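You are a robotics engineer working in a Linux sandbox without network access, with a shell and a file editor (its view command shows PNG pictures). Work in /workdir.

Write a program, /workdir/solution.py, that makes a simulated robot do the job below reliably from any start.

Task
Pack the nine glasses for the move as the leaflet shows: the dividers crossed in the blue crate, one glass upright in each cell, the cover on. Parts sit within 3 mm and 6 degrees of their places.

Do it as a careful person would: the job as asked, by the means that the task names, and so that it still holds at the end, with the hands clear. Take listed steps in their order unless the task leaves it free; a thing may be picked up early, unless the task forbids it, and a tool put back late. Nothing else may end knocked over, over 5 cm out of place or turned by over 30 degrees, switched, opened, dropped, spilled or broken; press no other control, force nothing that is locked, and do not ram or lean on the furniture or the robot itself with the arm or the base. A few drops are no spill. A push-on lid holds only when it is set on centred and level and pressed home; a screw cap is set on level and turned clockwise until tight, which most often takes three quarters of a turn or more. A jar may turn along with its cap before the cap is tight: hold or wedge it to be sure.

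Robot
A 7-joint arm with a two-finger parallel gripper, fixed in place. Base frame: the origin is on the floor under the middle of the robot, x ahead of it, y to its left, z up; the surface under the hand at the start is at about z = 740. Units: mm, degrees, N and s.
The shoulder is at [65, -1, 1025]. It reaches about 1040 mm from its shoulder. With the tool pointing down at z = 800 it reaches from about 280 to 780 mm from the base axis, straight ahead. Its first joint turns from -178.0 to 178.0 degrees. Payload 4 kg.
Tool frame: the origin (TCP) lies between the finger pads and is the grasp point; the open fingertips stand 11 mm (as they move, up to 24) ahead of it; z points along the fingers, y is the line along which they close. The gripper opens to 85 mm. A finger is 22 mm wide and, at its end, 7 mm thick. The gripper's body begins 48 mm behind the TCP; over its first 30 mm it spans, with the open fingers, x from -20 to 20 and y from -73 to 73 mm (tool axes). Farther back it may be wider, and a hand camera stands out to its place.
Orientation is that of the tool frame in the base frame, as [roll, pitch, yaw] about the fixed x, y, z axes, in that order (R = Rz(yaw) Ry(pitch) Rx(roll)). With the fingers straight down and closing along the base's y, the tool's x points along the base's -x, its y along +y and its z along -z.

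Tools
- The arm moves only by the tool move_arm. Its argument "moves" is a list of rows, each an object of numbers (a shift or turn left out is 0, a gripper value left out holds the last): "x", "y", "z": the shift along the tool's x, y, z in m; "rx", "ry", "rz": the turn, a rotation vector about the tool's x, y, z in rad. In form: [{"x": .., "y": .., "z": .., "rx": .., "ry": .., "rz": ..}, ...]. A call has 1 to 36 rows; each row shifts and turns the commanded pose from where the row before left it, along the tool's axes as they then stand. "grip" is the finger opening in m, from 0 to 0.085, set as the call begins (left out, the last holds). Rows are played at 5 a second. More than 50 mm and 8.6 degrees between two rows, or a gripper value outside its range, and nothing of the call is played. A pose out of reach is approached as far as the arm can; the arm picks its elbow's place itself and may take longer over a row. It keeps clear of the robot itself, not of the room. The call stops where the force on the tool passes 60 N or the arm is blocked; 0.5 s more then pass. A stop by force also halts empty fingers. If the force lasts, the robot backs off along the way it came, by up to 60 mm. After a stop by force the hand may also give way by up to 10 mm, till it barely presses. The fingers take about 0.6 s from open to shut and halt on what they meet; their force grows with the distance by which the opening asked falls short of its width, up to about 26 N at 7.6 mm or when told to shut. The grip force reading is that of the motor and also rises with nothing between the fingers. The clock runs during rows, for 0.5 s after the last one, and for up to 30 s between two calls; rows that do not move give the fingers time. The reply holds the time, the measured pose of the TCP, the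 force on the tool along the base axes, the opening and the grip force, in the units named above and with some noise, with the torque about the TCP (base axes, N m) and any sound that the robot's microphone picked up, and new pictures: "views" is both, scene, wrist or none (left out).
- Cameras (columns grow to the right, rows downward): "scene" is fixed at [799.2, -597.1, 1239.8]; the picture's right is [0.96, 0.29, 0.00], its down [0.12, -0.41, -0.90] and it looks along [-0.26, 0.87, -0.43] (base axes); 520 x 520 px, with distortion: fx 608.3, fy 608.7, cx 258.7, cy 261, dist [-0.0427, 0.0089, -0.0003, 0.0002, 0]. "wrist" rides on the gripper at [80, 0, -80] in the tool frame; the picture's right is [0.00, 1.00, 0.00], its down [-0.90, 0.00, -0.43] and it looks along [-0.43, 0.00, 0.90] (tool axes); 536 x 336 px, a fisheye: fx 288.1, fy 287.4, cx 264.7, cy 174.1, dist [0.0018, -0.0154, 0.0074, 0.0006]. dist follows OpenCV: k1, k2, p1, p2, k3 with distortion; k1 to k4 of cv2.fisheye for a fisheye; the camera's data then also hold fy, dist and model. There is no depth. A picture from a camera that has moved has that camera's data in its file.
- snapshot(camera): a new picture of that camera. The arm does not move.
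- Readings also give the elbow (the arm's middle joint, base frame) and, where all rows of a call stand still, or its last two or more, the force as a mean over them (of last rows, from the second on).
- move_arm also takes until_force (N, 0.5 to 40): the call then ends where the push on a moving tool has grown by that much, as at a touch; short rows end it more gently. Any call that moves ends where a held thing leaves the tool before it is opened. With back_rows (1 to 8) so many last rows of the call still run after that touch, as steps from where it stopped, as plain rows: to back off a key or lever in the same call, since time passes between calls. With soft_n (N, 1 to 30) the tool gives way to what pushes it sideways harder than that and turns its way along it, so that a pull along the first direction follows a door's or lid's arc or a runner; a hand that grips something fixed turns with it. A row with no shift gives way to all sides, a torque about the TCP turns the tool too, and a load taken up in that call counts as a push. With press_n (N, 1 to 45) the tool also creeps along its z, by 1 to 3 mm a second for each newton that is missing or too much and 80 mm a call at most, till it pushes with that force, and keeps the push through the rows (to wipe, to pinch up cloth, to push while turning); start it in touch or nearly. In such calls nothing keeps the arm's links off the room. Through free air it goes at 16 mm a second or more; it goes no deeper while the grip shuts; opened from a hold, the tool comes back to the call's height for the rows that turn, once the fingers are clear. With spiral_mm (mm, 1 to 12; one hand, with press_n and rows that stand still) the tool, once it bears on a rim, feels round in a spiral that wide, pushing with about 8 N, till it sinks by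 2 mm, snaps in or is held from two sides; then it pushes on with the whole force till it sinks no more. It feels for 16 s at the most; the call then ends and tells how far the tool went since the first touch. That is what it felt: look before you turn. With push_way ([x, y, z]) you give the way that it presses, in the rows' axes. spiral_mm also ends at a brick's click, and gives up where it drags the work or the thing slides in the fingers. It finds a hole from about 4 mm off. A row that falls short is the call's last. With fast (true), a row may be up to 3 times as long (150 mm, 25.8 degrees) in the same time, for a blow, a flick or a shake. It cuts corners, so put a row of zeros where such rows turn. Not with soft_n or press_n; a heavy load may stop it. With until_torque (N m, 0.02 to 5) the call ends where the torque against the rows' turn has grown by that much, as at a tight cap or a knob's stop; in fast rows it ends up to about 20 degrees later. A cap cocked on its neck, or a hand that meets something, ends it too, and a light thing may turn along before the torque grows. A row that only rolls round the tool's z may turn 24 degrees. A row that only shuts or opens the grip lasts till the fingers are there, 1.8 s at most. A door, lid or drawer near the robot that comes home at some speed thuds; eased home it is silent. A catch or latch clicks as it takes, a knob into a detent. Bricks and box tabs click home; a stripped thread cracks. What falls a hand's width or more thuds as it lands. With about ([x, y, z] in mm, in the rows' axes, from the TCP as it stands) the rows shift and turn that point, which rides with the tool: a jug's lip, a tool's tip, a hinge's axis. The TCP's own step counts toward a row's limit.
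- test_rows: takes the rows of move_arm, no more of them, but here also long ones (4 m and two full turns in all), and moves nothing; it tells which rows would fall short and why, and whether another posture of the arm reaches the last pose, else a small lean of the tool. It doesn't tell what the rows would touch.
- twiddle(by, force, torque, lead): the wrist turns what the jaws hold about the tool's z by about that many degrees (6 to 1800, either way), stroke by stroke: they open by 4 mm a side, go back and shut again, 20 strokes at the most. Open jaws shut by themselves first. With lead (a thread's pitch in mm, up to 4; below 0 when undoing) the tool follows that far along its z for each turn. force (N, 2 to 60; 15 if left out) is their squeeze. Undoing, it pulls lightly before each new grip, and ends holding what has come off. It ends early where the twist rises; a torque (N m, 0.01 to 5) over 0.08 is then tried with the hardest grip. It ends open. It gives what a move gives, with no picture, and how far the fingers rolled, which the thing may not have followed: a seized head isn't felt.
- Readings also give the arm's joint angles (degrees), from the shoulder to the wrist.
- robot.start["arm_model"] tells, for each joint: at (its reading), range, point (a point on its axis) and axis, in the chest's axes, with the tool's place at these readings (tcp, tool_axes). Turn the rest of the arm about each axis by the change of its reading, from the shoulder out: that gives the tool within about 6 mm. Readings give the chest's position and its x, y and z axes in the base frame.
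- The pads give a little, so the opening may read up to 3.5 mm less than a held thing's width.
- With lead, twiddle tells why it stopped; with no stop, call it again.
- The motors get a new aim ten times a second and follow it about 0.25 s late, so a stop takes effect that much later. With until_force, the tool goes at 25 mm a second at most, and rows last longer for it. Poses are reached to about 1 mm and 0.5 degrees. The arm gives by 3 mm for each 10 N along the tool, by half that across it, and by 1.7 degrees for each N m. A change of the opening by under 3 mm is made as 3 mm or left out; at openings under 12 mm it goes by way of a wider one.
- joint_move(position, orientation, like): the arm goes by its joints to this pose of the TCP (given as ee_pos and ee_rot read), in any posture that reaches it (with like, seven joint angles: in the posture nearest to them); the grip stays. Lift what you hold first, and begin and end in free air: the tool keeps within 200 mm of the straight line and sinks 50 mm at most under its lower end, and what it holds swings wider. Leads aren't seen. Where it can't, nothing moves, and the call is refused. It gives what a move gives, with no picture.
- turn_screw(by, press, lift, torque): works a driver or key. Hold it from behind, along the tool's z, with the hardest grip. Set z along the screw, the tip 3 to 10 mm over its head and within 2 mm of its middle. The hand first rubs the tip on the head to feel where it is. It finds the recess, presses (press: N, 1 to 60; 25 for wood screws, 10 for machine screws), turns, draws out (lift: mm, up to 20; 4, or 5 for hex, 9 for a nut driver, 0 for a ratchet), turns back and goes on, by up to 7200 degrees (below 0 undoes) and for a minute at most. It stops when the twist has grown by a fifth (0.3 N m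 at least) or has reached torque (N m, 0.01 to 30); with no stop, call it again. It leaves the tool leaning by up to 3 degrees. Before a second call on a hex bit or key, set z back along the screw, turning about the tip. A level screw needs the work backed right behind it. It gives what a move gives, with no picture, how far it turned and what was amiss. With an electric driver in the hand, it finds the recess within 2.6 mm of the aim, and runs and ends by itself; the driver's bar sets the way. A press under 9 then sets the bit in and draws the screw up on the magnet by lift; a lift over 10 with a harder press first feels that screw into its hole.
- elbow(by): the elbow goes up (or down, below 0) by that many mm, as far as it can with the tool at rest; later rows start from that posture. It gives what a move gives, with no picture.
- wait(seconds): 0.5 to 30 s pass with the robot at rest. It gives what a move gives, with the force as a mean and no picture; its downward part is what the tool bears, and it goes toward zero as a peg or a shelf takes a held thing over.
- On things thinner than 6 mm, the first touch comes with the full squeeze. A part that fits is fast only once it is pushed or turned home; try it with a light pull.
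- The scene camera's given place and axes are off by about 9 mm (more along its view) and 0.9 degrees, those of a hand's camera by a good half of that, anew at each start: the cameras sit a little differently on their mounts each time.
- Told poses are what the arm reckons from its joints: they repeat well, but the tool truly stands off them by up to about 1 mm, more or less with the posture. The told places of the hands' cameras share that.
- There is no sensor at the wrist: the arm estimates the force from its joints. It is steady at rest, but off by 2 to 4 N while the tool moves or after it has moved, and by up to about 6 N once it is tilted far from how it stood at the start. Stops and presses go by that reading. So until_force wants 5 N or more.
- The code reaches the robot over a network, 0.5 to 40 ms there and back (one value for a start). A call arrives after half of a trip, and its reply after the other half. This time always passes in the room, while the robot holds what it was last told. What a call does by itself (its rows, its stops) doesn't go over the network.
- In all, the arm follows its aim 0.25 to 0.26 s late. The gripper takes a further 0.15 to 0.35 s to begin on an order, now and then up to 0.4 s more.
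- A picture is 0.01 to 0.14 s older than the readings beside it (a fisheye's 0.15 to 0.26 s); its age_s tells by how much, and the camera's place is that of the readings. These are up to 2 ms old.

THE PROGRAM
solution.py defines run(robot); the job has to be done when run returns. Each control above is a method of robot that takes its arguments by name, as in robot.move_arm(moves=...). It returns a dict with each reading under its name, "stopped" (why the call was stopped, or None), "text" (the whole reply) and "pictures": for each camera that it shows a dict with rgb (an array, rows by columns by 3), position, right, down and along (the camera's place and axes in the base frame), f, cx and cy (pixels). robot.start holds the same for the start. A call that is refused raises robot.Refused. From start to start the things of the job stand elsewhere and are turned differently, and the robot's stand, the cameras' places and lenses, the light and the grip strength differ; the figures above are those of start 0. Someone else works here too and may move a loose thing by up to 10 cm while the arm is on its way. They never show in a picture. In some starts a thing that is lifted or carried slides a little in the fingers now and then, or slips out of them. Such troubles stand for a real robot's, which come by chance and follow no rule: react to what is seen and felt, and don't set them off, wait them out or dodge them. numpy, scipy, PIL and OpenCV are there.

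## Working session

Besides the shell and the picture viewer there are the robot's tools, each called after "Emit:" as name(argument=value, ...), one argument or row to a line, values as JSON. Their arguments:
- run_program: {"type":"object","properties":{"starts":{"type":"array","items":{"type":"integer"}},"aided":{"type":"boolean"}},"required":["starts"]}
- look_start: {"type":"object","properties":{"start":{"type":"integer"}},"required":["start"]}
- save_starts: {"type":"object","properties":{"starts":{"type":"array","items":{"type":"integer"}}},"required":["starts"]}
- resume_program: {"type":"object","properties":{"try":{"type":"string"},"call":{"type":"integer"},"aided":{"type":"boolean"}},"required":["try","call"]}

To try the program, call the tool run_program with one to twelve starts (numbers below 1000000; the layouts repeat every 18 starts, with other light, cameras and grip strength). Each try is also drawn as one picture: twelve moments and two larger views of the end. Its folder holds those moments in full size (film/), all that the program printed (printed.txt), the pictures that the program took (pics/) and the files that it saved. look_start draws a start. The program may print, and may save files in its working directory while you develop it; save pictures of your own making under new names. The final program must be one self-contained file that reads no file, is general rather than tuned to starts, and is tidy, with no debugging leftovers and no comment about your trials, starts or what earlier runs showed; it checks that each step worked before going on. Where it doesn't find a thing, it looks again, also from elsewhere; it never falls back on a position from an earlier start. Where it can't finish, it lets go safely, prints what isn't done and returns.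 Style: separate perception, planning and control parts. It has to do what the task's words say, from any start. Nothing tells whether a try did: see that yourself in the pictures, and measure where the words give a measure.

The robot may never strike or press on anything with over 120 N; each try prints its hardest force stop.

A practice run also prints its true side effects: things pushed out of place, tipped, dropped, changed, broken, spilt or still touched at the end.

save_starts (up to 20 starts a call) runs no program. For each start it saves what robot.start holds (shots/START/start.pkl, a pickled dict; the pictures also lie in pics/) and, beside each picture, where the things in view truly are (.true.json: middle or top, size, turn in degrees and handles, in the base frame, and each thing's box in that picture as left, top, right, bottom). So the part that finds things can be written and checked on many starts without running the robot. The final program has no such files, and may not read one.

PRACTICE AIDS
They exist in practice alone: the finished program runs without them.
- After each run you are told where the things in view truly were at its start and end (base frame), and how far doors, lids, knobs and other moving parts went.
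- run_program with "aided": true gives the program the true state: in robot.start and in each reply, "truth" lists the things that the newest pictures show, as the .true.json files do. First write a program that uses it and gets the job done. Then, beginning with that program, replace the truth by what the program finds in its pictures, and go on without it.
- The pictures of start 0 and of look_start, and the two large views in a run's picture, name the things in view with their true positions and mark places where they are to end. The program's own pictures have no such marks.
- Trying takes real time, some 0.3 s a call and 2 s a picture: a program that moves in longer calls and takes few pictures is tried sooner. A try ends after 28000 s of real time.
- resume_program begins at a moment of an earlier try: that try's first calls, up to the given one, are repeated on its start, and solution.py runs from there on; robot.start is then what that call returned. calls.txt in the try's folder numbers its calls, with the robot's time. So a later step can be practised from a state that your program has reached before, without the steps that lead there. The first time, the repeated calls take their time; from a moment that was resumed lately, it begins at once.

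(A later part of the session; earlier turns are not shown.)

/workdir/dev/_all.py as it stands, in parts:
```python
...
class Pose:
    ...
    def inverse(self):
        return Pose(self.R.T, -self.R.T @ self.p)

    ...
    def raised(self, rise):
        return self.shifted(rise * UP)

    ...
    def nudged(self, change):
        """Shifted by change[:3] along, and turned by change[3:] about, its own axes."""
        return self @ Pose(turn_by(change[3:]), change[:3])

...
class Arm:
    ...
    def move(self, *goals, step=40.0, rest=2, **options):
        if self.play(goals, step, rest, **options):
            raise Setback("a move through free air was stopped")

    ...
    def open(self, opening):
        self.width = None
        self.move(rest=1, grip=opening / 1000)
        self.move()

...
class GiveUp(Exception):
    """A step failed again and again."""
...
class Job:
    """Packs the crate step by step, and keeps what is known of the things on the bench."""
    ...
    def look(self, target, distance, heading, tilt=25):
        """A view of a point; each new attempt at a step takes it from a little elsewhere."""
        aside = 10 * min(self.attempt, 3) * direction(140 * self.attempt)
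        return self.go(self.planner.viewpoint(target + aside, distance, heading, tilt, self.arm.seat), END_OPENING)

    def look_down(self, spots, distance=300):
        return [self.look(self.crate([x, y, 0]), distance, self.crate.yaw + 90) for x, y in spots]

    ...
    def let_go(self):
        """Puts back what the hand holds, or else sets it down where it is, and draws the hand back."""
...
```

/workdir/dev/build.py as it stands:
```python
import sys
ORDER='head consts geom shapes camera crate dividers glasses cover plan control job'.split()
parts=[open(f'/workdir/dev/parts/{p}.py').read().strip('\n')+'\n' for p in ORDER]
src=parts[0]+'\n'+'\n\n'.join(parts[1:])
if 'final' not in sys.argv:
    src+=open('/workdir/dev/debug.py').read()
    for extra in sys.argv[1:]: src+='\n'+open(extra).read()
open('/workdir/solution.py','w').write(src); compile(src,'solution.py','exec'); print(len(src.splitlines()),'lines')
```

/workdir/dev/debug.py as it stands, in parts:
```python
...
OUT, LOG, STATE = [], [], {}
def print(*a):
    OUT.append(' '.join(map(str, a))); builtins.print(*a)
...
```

View /workdir/v/m.png

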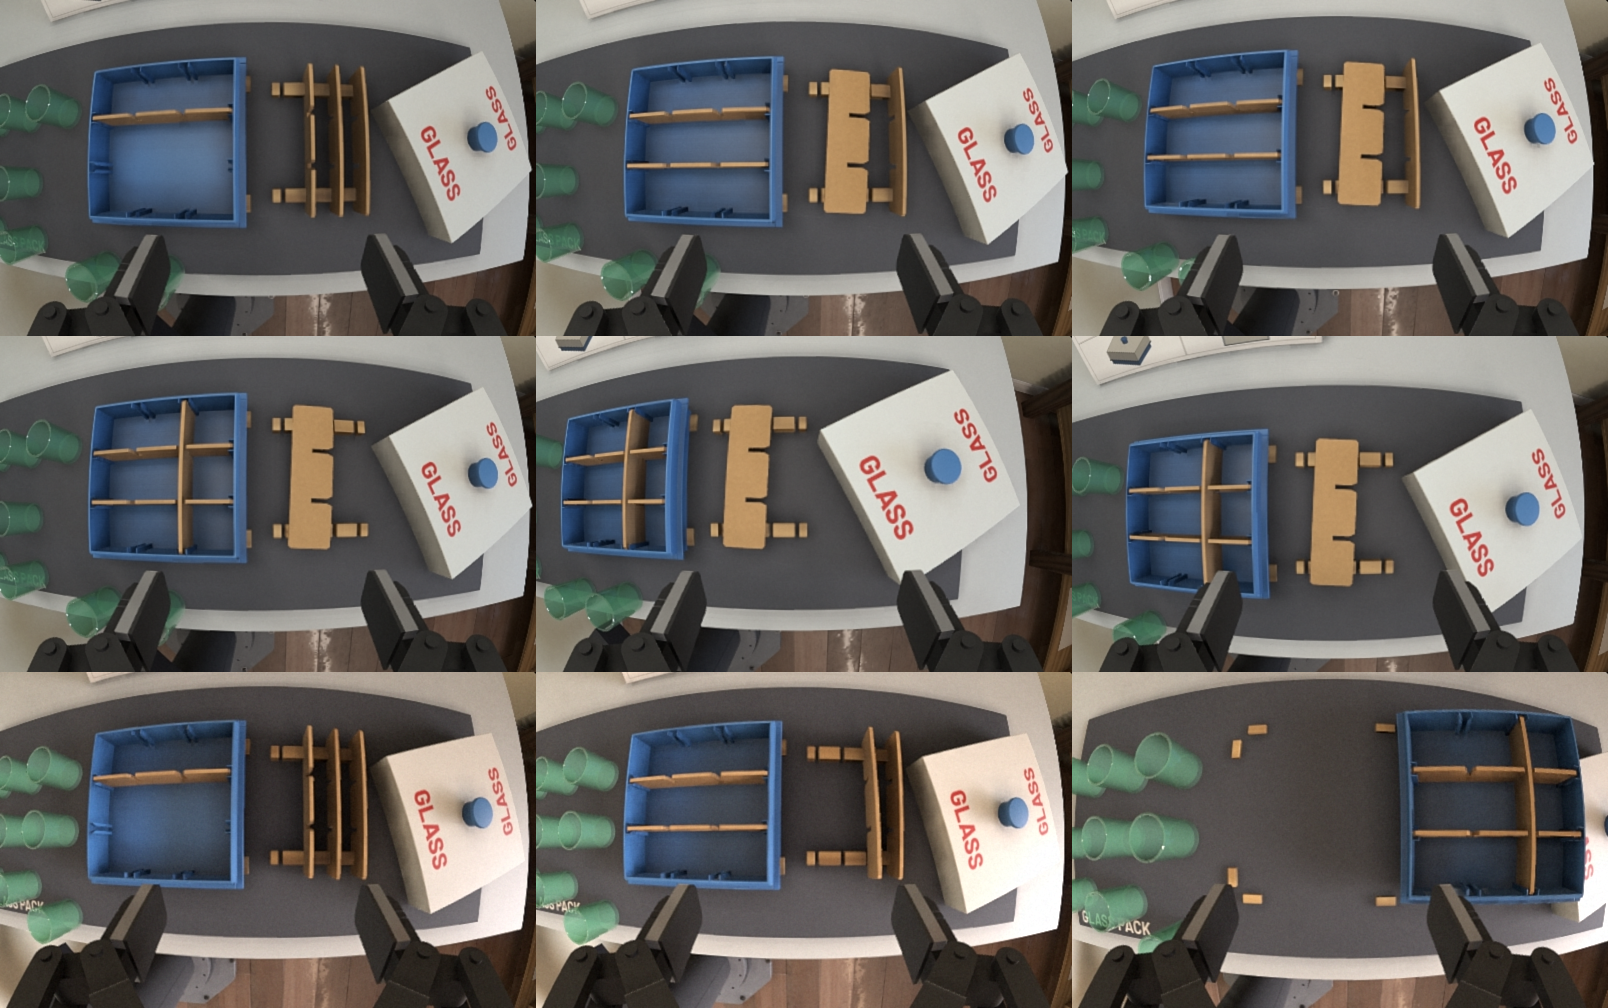

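```bash
cd /workdir
grep -c "" /dev/null; grep -l "divider.*slipped" runs/*/out.txt; grep -h "slipped" runs/*/out.txt | sed 's/[0-9]//' | sort | uniq -c; ls -d runs/00[789]* runs/01* | wc -l; cd dev; cat > inj2.py <<'EOF'
_carry = Job.carry
class Done(GiveUp): pass
def drop_carry(self, goal):
    arm = self.arm; rng = STATE.setdefault('rng', np.random.default_rng(int(abs(arm.mount[0]) * 1e6)))
    k = STATE.setdefault('k', rng.integers(1, 5))
    if self.steps[0][0] == f'divider {k}' and 'dropped' not in STATE:
        STATE['dropped'] = 1
        h, d, r = rng.uniform(25, 70), rng.choice([-1, 1]) * rng.uniform(3, 8), rng.uniform(-5, 5)
        arm.move(arm.pose.raised(h), step=25.0); arm.move(arm.pose.nudged([0, d, 0, r, 0, 0])); arm.open(30)
        print('DROP', k, round(h), round(d), round(r))
        self.let_go()
        vs = self.look_down([(70, -45), (190, -45), (310, -45)], 260) + [self.look(self.crate([190, 0, -30]), 260, self.crate.yaw + t, -5) for t in (0, 180)]
        print([(self.crate.inverse()(t['centre']).round().tolist(), t['yaw'], t['tilt']) for t in STATE['truth'] if 'divider' in t['name']])
        raise GiveUp()
    _carry(self, goal)
Job.carry = drop_carry
EOF
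python build.py inj2.py
```

```text
0
runs/007_start2/out.txt
runs/008_start12/out.txt
runs/010_start20/out.txt
runs/011_start23/out.txt
      4 divider : the part slipped out of the fingers
      5 glass : the part slipped out of the fingers
28
1452 lines
```

Emit:
run_program(
  starts=[36,37,38,39,40,41,42,43,44,45],
  aided=true,
)

```text
start 36: the program ran to its end; ended at 101 s after 55 calls; force stops 0; side effects: none; picture: runs/012_start36/film.png
truly, at the start (base frame, mm): card divider middle [610.0, 175.0, 777.0], turned 45.0 degrees; card divider middle [632.0, 153.0, 777.0], turned 45.0 degrees; card divider middle [654.0, 131.0, 777.0], turned 45.0 degrees; card divider middle [676.0, 109.0, 777.0], turned 45.0 degrees; juice glass middle [135.0, 449.0, 791.0], turned 47.0 degrees; juice glass middle [238.0, 516.0, 791.0], turned -9.0 degrees; juice glass middle [310.0, 550.0, 791.0], turned -45.0 degrees; juice glass middle [224.0, 387.0, 791.0], turned -91.0 degrees; juice glass middle [298.0, 427.0, 791.0], turned 50.0 degrees; juice glass middle [369.0, 491.0, 791.0], turned -45.0 degrees; juice glass middle [288.0, 262.0, 791.0], turned 9.0 degrees; juice glass middle [369.0, 372.0, 791.0], turned -45.0 degrees; juice glass middle [403.0, 185.0, 791.0], turned 45.0 degrees; crate cover middle [793.0, 27.0, 794.0], turned -24.0 degrees
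truly, at the end (base frame, mm): card divider middle [607.0, 178.0, 793.0], turned 45.0 degrees; card divider middle [632.0, 153.0, 777.0], turned 45.0 degrees; card divider middle [654.0, 131.0, 777.0], turned 45.0 degrees; card divider middle [676.0, 109.0, 777.0], turned 45.0 degrees; juice glass middle [135.0, 449.0, 791.0], turned 47.0 degrees; juice glass middle [238.0, 516.0, 791.0], turned -9.0 degrees; juice glass middle [310.0, 550.0, 791.0], turned -45.0 degrees; juice glass middle [224.0, 387.0, 791.0], turned -91.0 degrees; juice glass middle [298.0, 427.0, 791.0], turned 50.0 degrees; juice glass middle [369.0, 491.0, 791.0], turned -45.0 degrees; juice glass middle [288.0, 262.0, 791.0], turned 9.0 degrees; juice glass middle [369.0, 372.0, 791.0], turned -45.0 degrees; juice glass middle [403.0, 185.0, 791.0], turned 45.0 degrees; crate cover middle [793.0, 27.0, 794.0], turned -24.0 degrees; black work board middle [534.0, 251.0, 754.0], turned -45.0 degrees; glass crate middle [509.0, 276.0, 779.0], turned -45.0 degrees
DROP 1 55 -5 -2
[([139.0, -0.0, -10.0], 45.0, 0), ([175.0, -1.0, -26.0], 45.0, 0), ([206.0, -1.0, -26.0], 45.0, 180), ([237.0, -1.0, -26.0], 45.0, 180)]
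Not done: divider 1, divider 2, divider 3, divider 4, glass 1, glass 2, glass 3, glass 4, glass 5, glass 6, glass 7, glass 8, glass 9, checking the cells, the cover
time 101.1 j7 137.1 pics 23

start 37: the program ran to its end; ended at 204 s after 127 calls; force stops 0; side effects: none; picture: runs/012_start37/film.png
truly, at the start (base frame, mm): card divider middle [716.0, 139.0, 777.0], turned 45.0 degrees; card divider middle [738.0, 118.0, 777.0], turned 45.0 degrees; card divider middle [760.0, 96.0, 777.0], turned 45.0 degrees; card divider middle [782.0, 74.0, 777.0], turned 45.0 degrees; juice glass middle [363.0, 541.0, 791.0], turned -128.0 degrees; juice glass middle [321.0, 478.0, 791.0], turned -119.0 degrees; juice glass middle [419.0, 599.0, 791.0], turned 59.0 degrees; juice glass middle [356.0, 337.0, 791.0], turned -45.0 degrees; juice glass middle [419.0, 379.0, 791.0], turned 140.0 degrees; juice glass middle [475.0, 455.0, 791.0], turned -45.0 degrees; juice glass middle [172.0, 464.0, 764.0], turned -131.0 degrees; juice glass middle [400.0, 276.0, 791.0], turned -9.0 degrees; juice glass middle [534.0, 396.0, 791.0], turned -45.0 degrees; crate cover middle [870.0, -63.0, 794.0], turned 161.0 degrees; glass crate middle [615.0, 241.0, 779.0], turned -45.0 degrees; black work board middle [640.0, 216.0, 754.0], turned -45.0 degrees
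truly, at the end (base frame, mm): card divider middle [636.0, 262.0, 782.0], turned -45.0 degrees; card divider middle [594.0, 220.0, 782.0], turned -45.0 degrees; card divider middle [636.0, 219.0, 782.0], turned 45.0 degrees; card divider middle [785.0, 69.0, 793.0], turned 44.0 degrees; juice glass middle [363.0, 541.0, 791.0], turned -128.0 degrees; juice glass middle [321.0, 478.0, 791.0], turned -119.0 degrees; juice glass middle [419.0, 599.0, 791.0], turned 59.0 degrees; juice glass middle [356.0, 337.0, 791.0], turned -45.0 degrees; juice glass middle [419.0, 379.0, 791.0], turned 140.0 degrees; juice glass middle [475.0, 455.0, 791.0], turned -45.0 degrees; juice glass middle [172.0, 464.0, 764.0], turned -131.0 degrees; juice glass middle [400.0, 276.0, 791.0], turned -9.0 degrees; juice glass middle [535.0, 396.0, 791.0], turned -45.0 degrees; crate cover middle [870.0, -63.0, 794.0], turned 161.0 degrees; black work board middle [640.0, 216.0, 754.0], turned -45.0 degrees; glass crate middle [615.0, 241.0, 779.0], turned -45.0 degrees
DROP 4 57 3 -2
[([-2.0, 31.0, -22.0], -45.0, 0), ([-2.0, -29.0, -22.0], -45.0, 0), ([28.0, 0.0, -22.0], 45.0, 180), ([240.0, -0.0, -11.0], 44.0, 180)]
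Not done: divider 4, glass 1, glass 2, glass 3, glass 4, glass 5, glass 6, glass 7, glass 8, glass 9, checking the cells, the cover
time 203.7 j7 121.7 pics 35

start 38: the program ran to its end; ended at 171 s after 103 calls; force stops 0; side effects: none; picture: runs/012_start38/film.png
truly, at the start (base frame, mm): card divider middle [610.0, 104.0, 777.0], turned 45.0 degrees; card divider middle [632.0, 82.0, 777.0], turned 45.0 degrees; card divider middle [654.0, 60.0, 777.0], turned 45.0 degrees; card divider middle [676.0, 38.0, 777.0], turned 45.0 degrees; juice glass middle [191.0, 361.0, 791.0], turned -45.0 degrees; juice glass middle [243.0, 404.0, 791.0], turned -32.0 degrees; juice glass middle [254.0, 613.0, 764.0], turned -137.0 degrees; juice glass middle [248.0, 288.0, 791.0], turned 132.0 degrees; juice glass middle [310.0, 361.0, 791.0], turned -45.0 degrees; juice glass middle [369.0, 420.0, 791.0], turned -45.0 degrees; juice glass middle [217.0, 574.0, 764.0], turned 37.0 degrees; juice glass middle [122.0, 491.0, 764.0], turned 40.0 degrees; juice glass middle [429.0, 361.0, 791.0], turned -45.0 degrees; crate cover middle [718.0, -117.0, 794.0], turned -147.0 degrees; glass crate middle [509.0, 205.0, 779.0], turned -45.0 degrees; black work board middle [534.0, 180.0, 754.0], turned -45.0 degrees
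truly, at the end (base frame, mm): card divider middle [530.0, 226.0, 782.0], turned -45.0 degrees; card divider middle [488.0, 185.0, 782.0], turned -45.0 degrees; card divider middle [650.0, 65.0, 793.0], turned 45.0 degrees; card divider middle [676.0, 38.0, 777.0], turned 45.0 degrees; juice glass middle [191.0, 361.0, 791.0], turned -45.0 degrees; juice glass middle [243.0, 404.0, 791.0], turned -32.0 degrees; juice glass middle [254.0, 613.0, 764.0], turned -137.0 degrees; juice glass middle [248.0, 288.0, 791.0], turned 132.0 degrees; juice glass middle [310.0, 361.0, 791.0], turned -45.0 degrees; juice glass middle [369.0, 420.0, 791.0], turned -45.0 degrees; juice glass middle [217.0, 574.0, 764.0], turned 37.0 degrees; juice glass middle [122.0, 491.0, 764.0], turned 40.0 degrees; juice glass middle [429.0, 361.0, 791.0], turned -45.0 degrees; crate cover middle [718.0, -117.0, 794.0], turned -147.0 degrees; black work board middle [534.0, 180.0, 754.0], turned -45.0 degrees; glass crate middle [509.0, 205.0, 779.0], turned -45.0 degrees
DROP 3 36 -6 0
[([0.0, 28.0, -21.0], -45.0, 0), ([-0.0, -30.0, -21.0], -45.0, 0), ([199.0, -1.0, -10.0], 45.0, 180), ([237.0, -2.0, -26.0], 45.0, 180)]
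Not done: divider 3, divider 4, glass 1, glass 2, glass 3, glass 4, glass 5, glass 6, glass 7, glass 8, glass 9, checking the cells, the cover
time 171.4 j7 135.4 pics 31

start 39: the program ran to its end; ended at 215 s after 127 calls; force stops 0; side effects: none; picture: runs/012_start39/film.png
truly, at the start (base frame, mm): card divider middle [646.0, 69.0, 777.0], turned 45.0 degrees; card divider middle [667.0, 47.0, 777.0], turned 45.0 degrees; card divider middle [689.0, 25.0, 777.0], turned 45.0 degrees; card divider middle [711.0, 3.0, 777.0], turned 45.0 degrees; juice glass middle [238.0, 323.0, 791.0], turned -152.0 degrees; juice glass middle [282.0, 407.0, 791.0], turned -135.0 degrees; juice glass middle [345.0, 444.0, 791.0], turned -45.0 degrees; juice glass middle [286.0, 266.0, 791.0], turned -45.0 degrees; juice glass middle [345.0, 325.0, 791.0], turned -45.0 degrees; juice glass middle [404.0, 385.0, 791.0], turned -45.0 degrees; juice glass middle [489.0, 18.0, 791.0], turned 60.0 degrees; juice glass middle [396.0, 250.0, 791.0], turned 143.0 degrees; juice glass middle [464.0, 325.0, 791.0], turned -45.0 degrees; crate cover middle [811.0, -135.0, 794.0], turned -176.0 degrees; glass crate middle [544.0, 170.0, 779.0], turned -45.0 degrees; black work board middle [569.0, 145.0, 754.0], turned -45.0 degrees
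truly, at the end (base frame, mm): card divider middle [565.0, 190.0, 782.0], turned -45.0 degrees; card divider middle [523.0, 149.0, 782.0], turned -45.0 degrees; card divider middle [566.0, 148.0, 782.0], turned 45.0 degrees; card divider middle [708.0, 6.0, 793.0], turned 45.0 degrees; juice glass middle [238.0, 323.0, 791.0], turned -152.0 degrees; juice glass middle [282.0, 407.0, 791.0], turned -135.0 degrees; juice glass middle [345.0, 444.0, 791.0], turned -45.0 degrees; juice glass middle [286.0, 266.0, 791.0], turned -45.0 degrees; juice glass middle [345.0, 325.0, 791.0], turned -45.0 degrees; juice glass middle [404.0, 385.0, 791.0], turned -45.0 degrees; juice glass middle [489.0, 18.0, 791.0], turned 60.0 degrees; juice glass middle [396.0, 250.0, 791.0], turned 143.0 degrees; juice glass middle [464.0, 325.0, 791.0], turned -45.0 degrees; crate cover middle [811.0, -135.0, 794.0], turned -176.0 degrees; black work board middle [569.0, 145.0, 754.0], turned -45.0 degrees; glass crate middle [544.0, 170.0, 779.0], turned -45.0 degrees
DROP 4 63 -4 -1
[([-1.0, 29.0, -23.0], -45.0, 0), ([-2.0, -30.0, -23.0], -45.0, 0), ([29.0, -0.0, -23.0], 45.0, 180), ([230.0, -0.0, -12.0], 45.0, 180)]
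Not done: divider 4, glass 1, glass 2, glass 3, glass 4, glass 5, glass 6, glass 7, glass 8, glass 9, checking the cells, the cover
time 214.8 j7 131.5 pics 35

start 40: the program ran to its end; ended at 111 s after 57 calls; force stops 0; side effects: none; picture: runs/012_start40/film.png
truly, at the start (base frame, mm): card divider middle [539.0, 175.0, 777.0], turned 45.0 degrees; card divider middle [561.0, 153.0, 777.0], turned 45.0 degrees; card divider middle [583.0, 131.0, 777.0], turned 45.0 degrees; card divider middle [605.0, 109.0, 777.0], turned 45.0 degrees; juice glass middle [95.0, 480.0, 791.0], turned -55.0 degrees; juice glass middle [216.0, 513.0, 791.0], turned -31.0 degrees; juice glass middle [181.0, 678.0, 764.0], turned 41.0 degrees; juice glass middle [180.0, 372.0, 791.0], turned -45.0 degrees; juice glass middle [239.0, 431.0, 791.0], turned -45.0 degrees; juice glass middle [298.0, 491.0, 791.0], turned -45.0 degrees; juice glass middle [230.0, 287.0, 791.0], turned -102.0 degrees; juice glass middle [274.0, 220.0, 791.0], turned -133.0 degrees; juice glass middle [358.0, 431.0, 791.0], turned -45.0 degrees; crate cover middle [745.0, 20.0, 794.0], turned 54.0 degrees; black work board middle [463.0, 251.0, 754.0], turned -45.0 degrees; glass crate middle [438.0, 276.0, 779.0], turned -45.0 degrees
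truly, at the end (base frame, mm): card divider middle [535.0, 180.0, 793.0], turned 45.0 degrees; card divider middle [561.0, 153.0, 777.0], turned 45.0 degrees; card divider middle [583.0, 131.0, 777.0], turned 45.0 degrees; card divider middle [605.0, 109.0, 777.0], turned 45.0 degrees; juice glass middle [95.0, 480.0, 791.0], turned -55.0 degrees; juice glass middle [216.0, 513.0, 791.0], turned -31.0 degrees; juice glass middle [181.0, 678.0, 764.0], turned 41.0 degrees; juice glass middle [180.0, 372.0, 791.0], turned -45.0 degrees; juice glass middle [239.0, 431.0, 791.0], turned -45.0 degrees; juice glass middle [298.0, 491.0, 791.0], turned -45.0 degrees; juice glass middle [230.0, 287.0, 791.0], turned -102.0 degrees; juice glass middle [274.0, 220.0, 791.0], turned -133.0 degrees; juice glass middle [358.0, 431.0, 791.0], turned -45.0 degrees; crate cover middle [745.0, 20.0, 794.0], turned 54.0 degrees; black work board middle [463.0, 251.0, 754.0], turned -45.0 degrees; glass crate middle [438.0, 276.0, 779.0], turned -45.0 degrees
DROP 1 49 -6 2
[([135.0, -1.0, -11.0], 45.0, 0), ([172.0, -1.0, -27.0], 45.0, 0), ([203.0, -1.0, -27.0], 45.0, 180), ([234.0, -1.0, -27.0], 45.0, 180)]
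Not done: divider 1, divider 2, divider 3, divider 4, glass 1, glass 2, glass 3, glass 4, glass 5, glass 6, glass 7, glass 8, glass 9, checking the cells, the cover
time 110.5 j7 147.1 pics 23

start 41: the program ran to its end; ended at 206 s after 127 calls; force stops 0; side effects: none; picture: runs/012_start41/film.png
truly, at the start (base frame, mm): card divider middle [504.0, 210.0, 777.0], turned 45.0 degrees; card divider middle [526.0, 188.0, 777.0], turned 45.0 degrees; card divider middle [548.0, 166.0, 777.0], turned 45.0 degrees; card divider middle [570.0, 144.0, 777.0], turned 45.0 degrees; juice glass middle [62.0, 464.0, 791.0], turned 146.0 degrees; juice glass middle [122.0, 548.0, 791.0], turned -128.0 degrees; juice glass middle [204.0, 586.0, 791.0], turned -45.0 degrees; juice glass middle [134.0, 382.0, 791.0], turned -55.0 degrees; juice glass middle [195.0, 448.0, 791.0], turned -81.0 degrees; juice glass middle [263.0, 526.0, 791.0], turned -45.0 degrees; juice glass middle [215.0, 262.0, 791.0], turned 92.0 degrees; juice glass middle [281.0, 199.0, 791.0], turned -134.0 degrees; juice glass middle [322.0, 467.0, 791.0], turned -45.0 degrees; crate cover middle [684.0, 36.0, 794.0], turned 73.0 degrees; glass crate middle [403.0, 311.0, 779.0], turned -45.0 degrees; black work board middle [428.0, 286.0, 754.0], turned -45.0 degrees
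truly, at the end (base frame, mm): card divider middle [424.0, 332.0, 782.0], turned -45.0 degrees; card divider middle [382.0, 290.0, 782.0], turned -45.0 degrees; card divider middle [424.0, 290.0, 782.0], turned 45.0 degrees; card divider middle [555.0, 158.0, 770.0], turned 45.0 degrees; juice glass middle [62.0, 464.0, 791.0], turned 146.0 degrees; juice glass middle [122.0, 548.0, 791.0], turned -128.0 degrees; juice glass middle [204.0, 586.0, 791.0], turned -45.0 degrees; juice glass middle [134.0, 382.0, 791.0], turned -55.0 degrees; juice glass middle [195.0, 448.0, 791.0], turned -81.0 degrees; juice glass middle [263.0, 526.0, 791.0], turned -45.0 degrees; juice glass middle [215.0, 262.0, 791.0], turned 92.0 degrees; juice glass middle [281.0, 199.0, 791.0], turned -134.0 degrees; juice glass middle [322.0, 467.0, 791.0], turned -45.0 degrees; crate cover middle [684.0, 36.0, 794.0], turned 73.0 degrees; black work board middle [428.0, 286.0, 754.0], turned -45.0 degrees; glass crate middle [403.0, 311.0, 779.0], turned -45.0 degrees
DROP 4 39 -8 3
[([1.0, 30.0, -21.0], -45.0, 0), ([1.0, -29.0, -21.0], -45.0, 0), ([30.0, 1.0, -21.0], 45.0, 180), ([216.0, -0.0, -33.0], 45.0, 90)]
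Not done: divider 4, glass 1, glass 2, glass 3, glass 4, glass 5, glass 6, glass 7, glass 8, glass 9, checking the cells, the cover
time 205.7 j7 136.2 pics 35

start 42: the program ran to its end; ended at 171 s after 104 calls; force stops 0; side effects: none; picture: runs/012_start42/film.png
truly, at the start (base frame, mm): card divider middle [610.0, 175.0, 777.0], turned 45.0 degrees; card divider middle [632.0, 153.0, 777.0], turned 45.0 degrees; card divider middle [654.0, 131.0, 777.0], turned 45.0 degrees; card divider middle [676.0, 109.0, 777.0], turned 45.0 degrees; juice glass middle [158.0, 474.0, 791.0], turned 165.0 degrees; juice glass middle [250.0, 491.0, 791.0], turned -45.0 degrees; juice glass middle [310.0, 550.0, 791.0], turned -45.0 degrees; juice glass middle [209.0, 397.0, 791.0], turned 170.0 degrees; juice glass middle [310.0, 431.0, 791.0], turned -45.0 degrees; juice glass middle [369.0, 491.0, 791.0], turned -45.0 degrees; juice glass middle [355.0, 347.0, 791.0], turned -100.0 degrees; juice glass middle [191.0, 629.0, 764.0], turned -141.0 degrees; juice glass middle [428.0, 431.0, 791.0], turned -45.0 degrees; crate cover middle [764.0, -48.0, 794.0], turned 80.0 degrees; glass crate middle [509.0, 276.0, 779.0], turned -45.0 degrees; black work board middle [534.0, 251.0, 754.0], turned -45.0 degrees
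truly, at the end (base frame, mm): card divider middle [529.0, 298.0, 782.0], turned -45.0 degrees; card divider middle [488.0, 255.0, 782.0], turned -45.0 degrees; card divider middle [637.0, 148.0, 770.0], turned 45.0 degrees; card divider middle [676.0, 109.0, 777.0], turned 45.0 degrees; juice glass middle [158.0, 474.0, 791.0], turned 165.0 degrees; juice glass middle [250.0, 491.0, 791.0], turned -45.0 degrees; juice glass middle [310.0, 550.0, 791.0], turned -45.0 degrees; juice glass middle [209.0, 397.0, 791.0], turned 170.0 degrees; juice glass middle [310.0, 431.0, 791.0], turned -45.0 degrees; juice glass middle [369.0, 491.0, 791.0], turned -45.0 degrees; juice glass middle [355.0, 347.0, 791.0], turned -100.0 degrees; juice glass middle [191.0, 629.0, 764.0], turned -141.0 degrees; juice glass middle [428.0, 431.0, 791.0], turned -45.0 degrees; crate cover middle [764.0, -48.0, 794.0], turned 80.0 degrees; black work board middle [534.0, 251.0, 754.0], turned -45.0 degrees; glass crate middle [509.0, 276.0, 779.0], turned -45.0 degrees
DROP 3 28 5 3
[([-1.0, 31.0, -22.0], -45.0, 0), ([0.0, -29.0, -22.0], -45.0, 0), ([181.0, 1.0, -34.0], 45.0, 90), ([236.0, 1.0, -27.0], 45.0, 180)]
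Not done: divider 3, divider 4, glass 1, glass 2, glass 3, glass 4, glass 5, glass 6, glass 7, glass 8, glass 9, checking the cells, the cover
time 170.7 j7 131.0 pics 31

start 43: the program ran to its end; ended at 202 s after 129 calls; force stops 0; side effects: none; picture: runs/012_start43/film.png
truly, at the start (base frame, mm): card divider middle [575.0, 210.0, 777.0], turned 45.0 degrees; card divider middle [597.0, 188.0, 777.0], turned 45.0 degrees; card divider middle [619.0, 166.0, 777.0], turned 45.0 degrees; card divider middle [641.0, 144.0, 777.0], turned 45.0 degrees; juice glass middle [168.0, 452.0, 791.0], turned -126.0 degrees; juice glass middle [122.0, 514.0, 791.0], turned 62.0 degrees; juice glass middle [276.0, 663.0, 791.0], turned -57.0 degrees; juice glass middle [242.0, 386.0, 791.0], turned -35.0 degrees; juice glass middle [274.0, 467.0, 791.0], turned -45.0 degrees; juice glass middle [334.0, 526.0, 791.0], turned -45.0 degrees; juice glass middle [386.0, 188.0, 791.0], turned -60.0 degrees; juice glass middle [108.0, 618.0, 764.0], turned -136.0 degrees; juice glass middle [328.0, 407.0, 791.0], turned -146.0 degrees; crate cover middle [745.0, 7.0, 794.0], turned -49.0 degrees; glass crate middle [474.0, 311.0, 779.0], turned -45.0 degrees; black work board middle [499.0, 286.0, 754.0], turned -45.0 degrees
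truly, at the end (base frame, mm): card divider middle [495.0, 332.0, 782.0], turned -45.0 degrees; card divider middle [452.0, 290.0, 782.0], turned -45.0 degrees; card divider middle [495.0, 289.0, 782.0], turned 45.0 degrees; card divider middle [638.0, 148.0, 793.0], turned 45.0 degrees; juice glass middle [168.0, 452.0, 791.0], turned -126.0 degrees; juice glass middle [122.0, 514.0, 791.0], turned 62.0 degrees; juice glass middle [276.0, 663.0, 791.0], turned -57.0 degrees; juice glass middle [242.0, 386.0, 791.0], turned -35.0 degrees; juice glass middle [274.0, 467.0, 791.0], turned -45.0 degrees; juice glass middle [334.0, 526.0, 791.0], turned -45.0 degrees; juice glass middle [386.0, 188.0, 791.0], turned -60.0 degrees; juice glass middle [328.0, 407.0, 791.0], turned -146.0 degrees; crate cover middle [745.0, 7.0, 794.0], turned -49.0 degrees; black work board middle [499.0, 286.0, 754.0], turned -45.0 degrees; glass crate middle [474.0, 311.0, 779.0], turned -45.0 degrees; leaflet middle [719.0, 489.0, 873.0], turned -45.0 degrees
DROP 4 64 -4 0
[([0.0, 29.0, -22.0], -45.0, 0), ([-1.0, -31.0, -22.0], -45.0, 0), ([31.0, -1.0, -22.0], 45.0, 180), ([231.0, -0.0, -11.0], 45.0, 180)]
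Not done: divider 4, glass 1, glass 2, glass 3, glass 4, glass 5, glass 6, glass 7, glass 8, glass 9, checking the cells, the cover
time 202.3 j7 137.0 pics 35

start 44: the program ran to its end; ended at 102 s after 55 calls; force stops 0; side effects: none; picture: runs/012_start44/film.png
truly, at the start (base frame, mm): card divider middle [610.0, 104.0, 777.0], turned 45.0 degrees; card divider middle [632.0, 82.0, 777.0], turned 45.0 degrees; card divider middle [654.0, 60.0, 777.0], turned 45.0 degrees; card divider middle [676.0, 38.0, 777.0], turned 45.0 degrees; juice glass middle [127.0, 371.0, 791.0], turned 126.0 degrees; juice glass middle [250.0, 420.0, 791.0], turned -45.0 degrees; juice glass middle [315.0, 563.0, 791.0], turned 35.0 degrees; juice glass middle [239.0, 283.0, 791.0], turned -117.0 degrees; juice glass middle [317.0, 372.0, 791.0], turned 56.0 degrees; juice glass middle [369.0, 420.0, 791.0], turned -45.0 degrees; juice glass middle [192.0, 564.0, 764.0], turned 45.0 degrees; juice glass middle [391.0, 301.0, 791.0], turned 43.0 degrees; juice glass middle [436.0, 42.0, 791.0], turned 3.0 degrees; crate cover middle [762.0, -145.0, 794.0], turned -9.0 degrees; black work board middle [534.0, 180.0, 754.0], turned -45.0 degrees; glass crate middle [509.0, 205.0, 779.0], turned -45.0 degrees
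truly, at the end (base frame, mm): card divider middle [624.0, 91.0, 789.0], turned 45.0 degrees; card divider middle [633.0, 81.0, 777.0], turned 45.0 degrees; card divider middle [654.0, 60.0, 777.0], turned 45.0 degrees; card divider middle [676.0, 38.0, 777.0], turned 45.0 degrees; juice glass middle [127.0, 371.0, 791.0], turned 126.0 degrees; juice glass middle [250.0, 420.0, 791.0], turned -45.0 degrees; juice glass middle [315.0, 563.0, 791.0], turned 35.0 degrees; juice glass middle [239.0, 283.0, 791.0], turned -117.0 degrees; juice glass middle [317.0, 372.0, 791.0], turned 56.0 degrees; juice glass middle [369.0, 420.0, 791.0], turned -45.0 degrees; juice glass middle [192.0, 564.0, 764.0], turned 45.0 degrees; juice glass middle [391.0, 301.0, 791.0], turned 43.0 degrees; juice glass middle [436.0, 42.0, 791.0], turned 3.0 degrees; crate cover middle [762.0, -145.0, 794.0], turned -9.0 degrees; black work board middle [534.0, 180.0, 754.0], turned -45.0 degrees; glass crate middle [509.0, 205.0, 779.0], turned -45.0 degrees
DROP 1 41 7 4
[([162.0, 1.0, -15.0], 45.0, 37), ([176.0, 0.0, -27.0], 45.0, 3), ([205.0, 0.0, -27.0], 45.0, 180), ([236.0, 0.0, -27.0], 45.0, 180)]
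Not done: divider 1, divider 2, divider 3, divider 4, glass 1, glass 2, glass 3, glass 4, glass 5, glass 6, glass 7, glass 8, glass 9, checking the cells, the cover
time 102.0 j7 133.1 pics 23

start 45: the program ran to its end; ended at 269 s after 170 calls; force stops 0; side effects: none; picture: runs/012_start45/film.png
truly, at the start (base frame, mm): card divider middle [646.0, 69.0, 777.0], turned 45.0 degrees; card divider middle [667.0, 47.0, 777.0], turned 45.0 degrees; card divider middle [689.0, 25.0, 777.0], turned 45.0 degrees; card divider middle [711.0, 3.0, 777.0], turned 45.0 degrees; juice glass middle [223.0, 296.0, 791.0], turned 74.0 degrees; juice glass middle [286.0, 385.0, 791.0], turned -45.0 degrees; juice glass middle [345.0, 444.0, 791.0], turned -45.0 degrees; juice glass middle [299.0, 233.0, 791.0], turned 95.0 degrees; juice glass middle [380.0, 304.0, 791.0], turned 156.0 degrees; juice glass middle [404.0, 385.0, 791.0], turned -45.0 degrees; juice glass middle [128.0, 433.0, 764.0], turned 12.0 degrees; juice glass middle [361.0, 131.0, 791.0], turned -70.0 degrees; juice glass middle [609.0, 303.0, 791.0], turned 139.0 degrees; crate cover middle [836.0, -82.0, 794.0], turned 123.0 degrees; glass crate middle [544.0, 170.0, 779.0], turned -45.0 degrees
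truly, at the end (base frame, mm): card divider middle [646.0, 70.0, 786.0], turned 46.0 degrees; card divider middle [668.0, 47.0, 777.0], turned 45.0 degrees; card divider middle [689.0, 25.0, 777.0], turned 45.0 degrees; card divider middle [711.0, 3.0, 777.0], turned 45.0 degrees; juice glass middle [223.0, 296.0, 791.0], turned 74.0 degrees; juice glass middle [286.0, 385.0, 791.0], turned -45.0 degrees; juice glass middle [345.0, 444.0, 791.0], turned -45.0 degrees; juice glass middle [299.0, 233.0, 791.0], turned 95.0 degrees; juice glass middle [380.0, 304.0, 791.0], turned 156.0 degrees; juice glass middle [404.0, 385.0, 791.0], turned -45.0 degrees; juice glass middle [128.0, 433.0, 764.0], turned 12.0 degrees; juice glass middle [361.0, 131.0, 791.0], turned -70.0 degrees; juice glass middle [609.0, 303.0, 791.0], turned 139.0 degrees; crate cover middle [836.0, -82.0, 794.0], turned 123.0 degrees; black work board middle [569.0, 145.0, 754.0], turned -45.0 degrees; glass crate middle [544.0, 170.0, 779.0], turned -45.0 degrees
divider 1: the part slipped out of the fingers
divider 1: the divider has moved
divider 1: the divider has moved
divider 1: the divider has moved
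divider 1: the divider has moved
divider 1: the divider has moved
divider 1: the divider has moved
divider 1: the divider has moved
divider 1: the divider has moved
divider 1: the divider has moved
Not done: divider 1, divider 2, divider 3, divider 4, glass 1, glass 2, glass 3, glass 4, glass 5, glass 6, glass 7, glass 8, glass 9, checking the cells, the cover
time 268.9 j7 136.9 pics 81
```

```bash
cd /workdir; ls; wc -l dev/parts/*
```

```text
dev
pics
runs
shots
solution.py
start0
v
  183 dev/parts/camera.py
   34 dev/parts/consts.py
  108 dev/parts/control.py
   32 dev/parts/cover.py
   62 dev/parts/crate.py
   40 dev/parts/dividers.py
   90 dev/parts/geom.py
   97 dev/parts/glasses.py
   11 dev/parts/head.py
  436 dev/parts/job.py
  159 dev/parts/plan.py
   85 dev/parts/shapes.py
 1337 total
```

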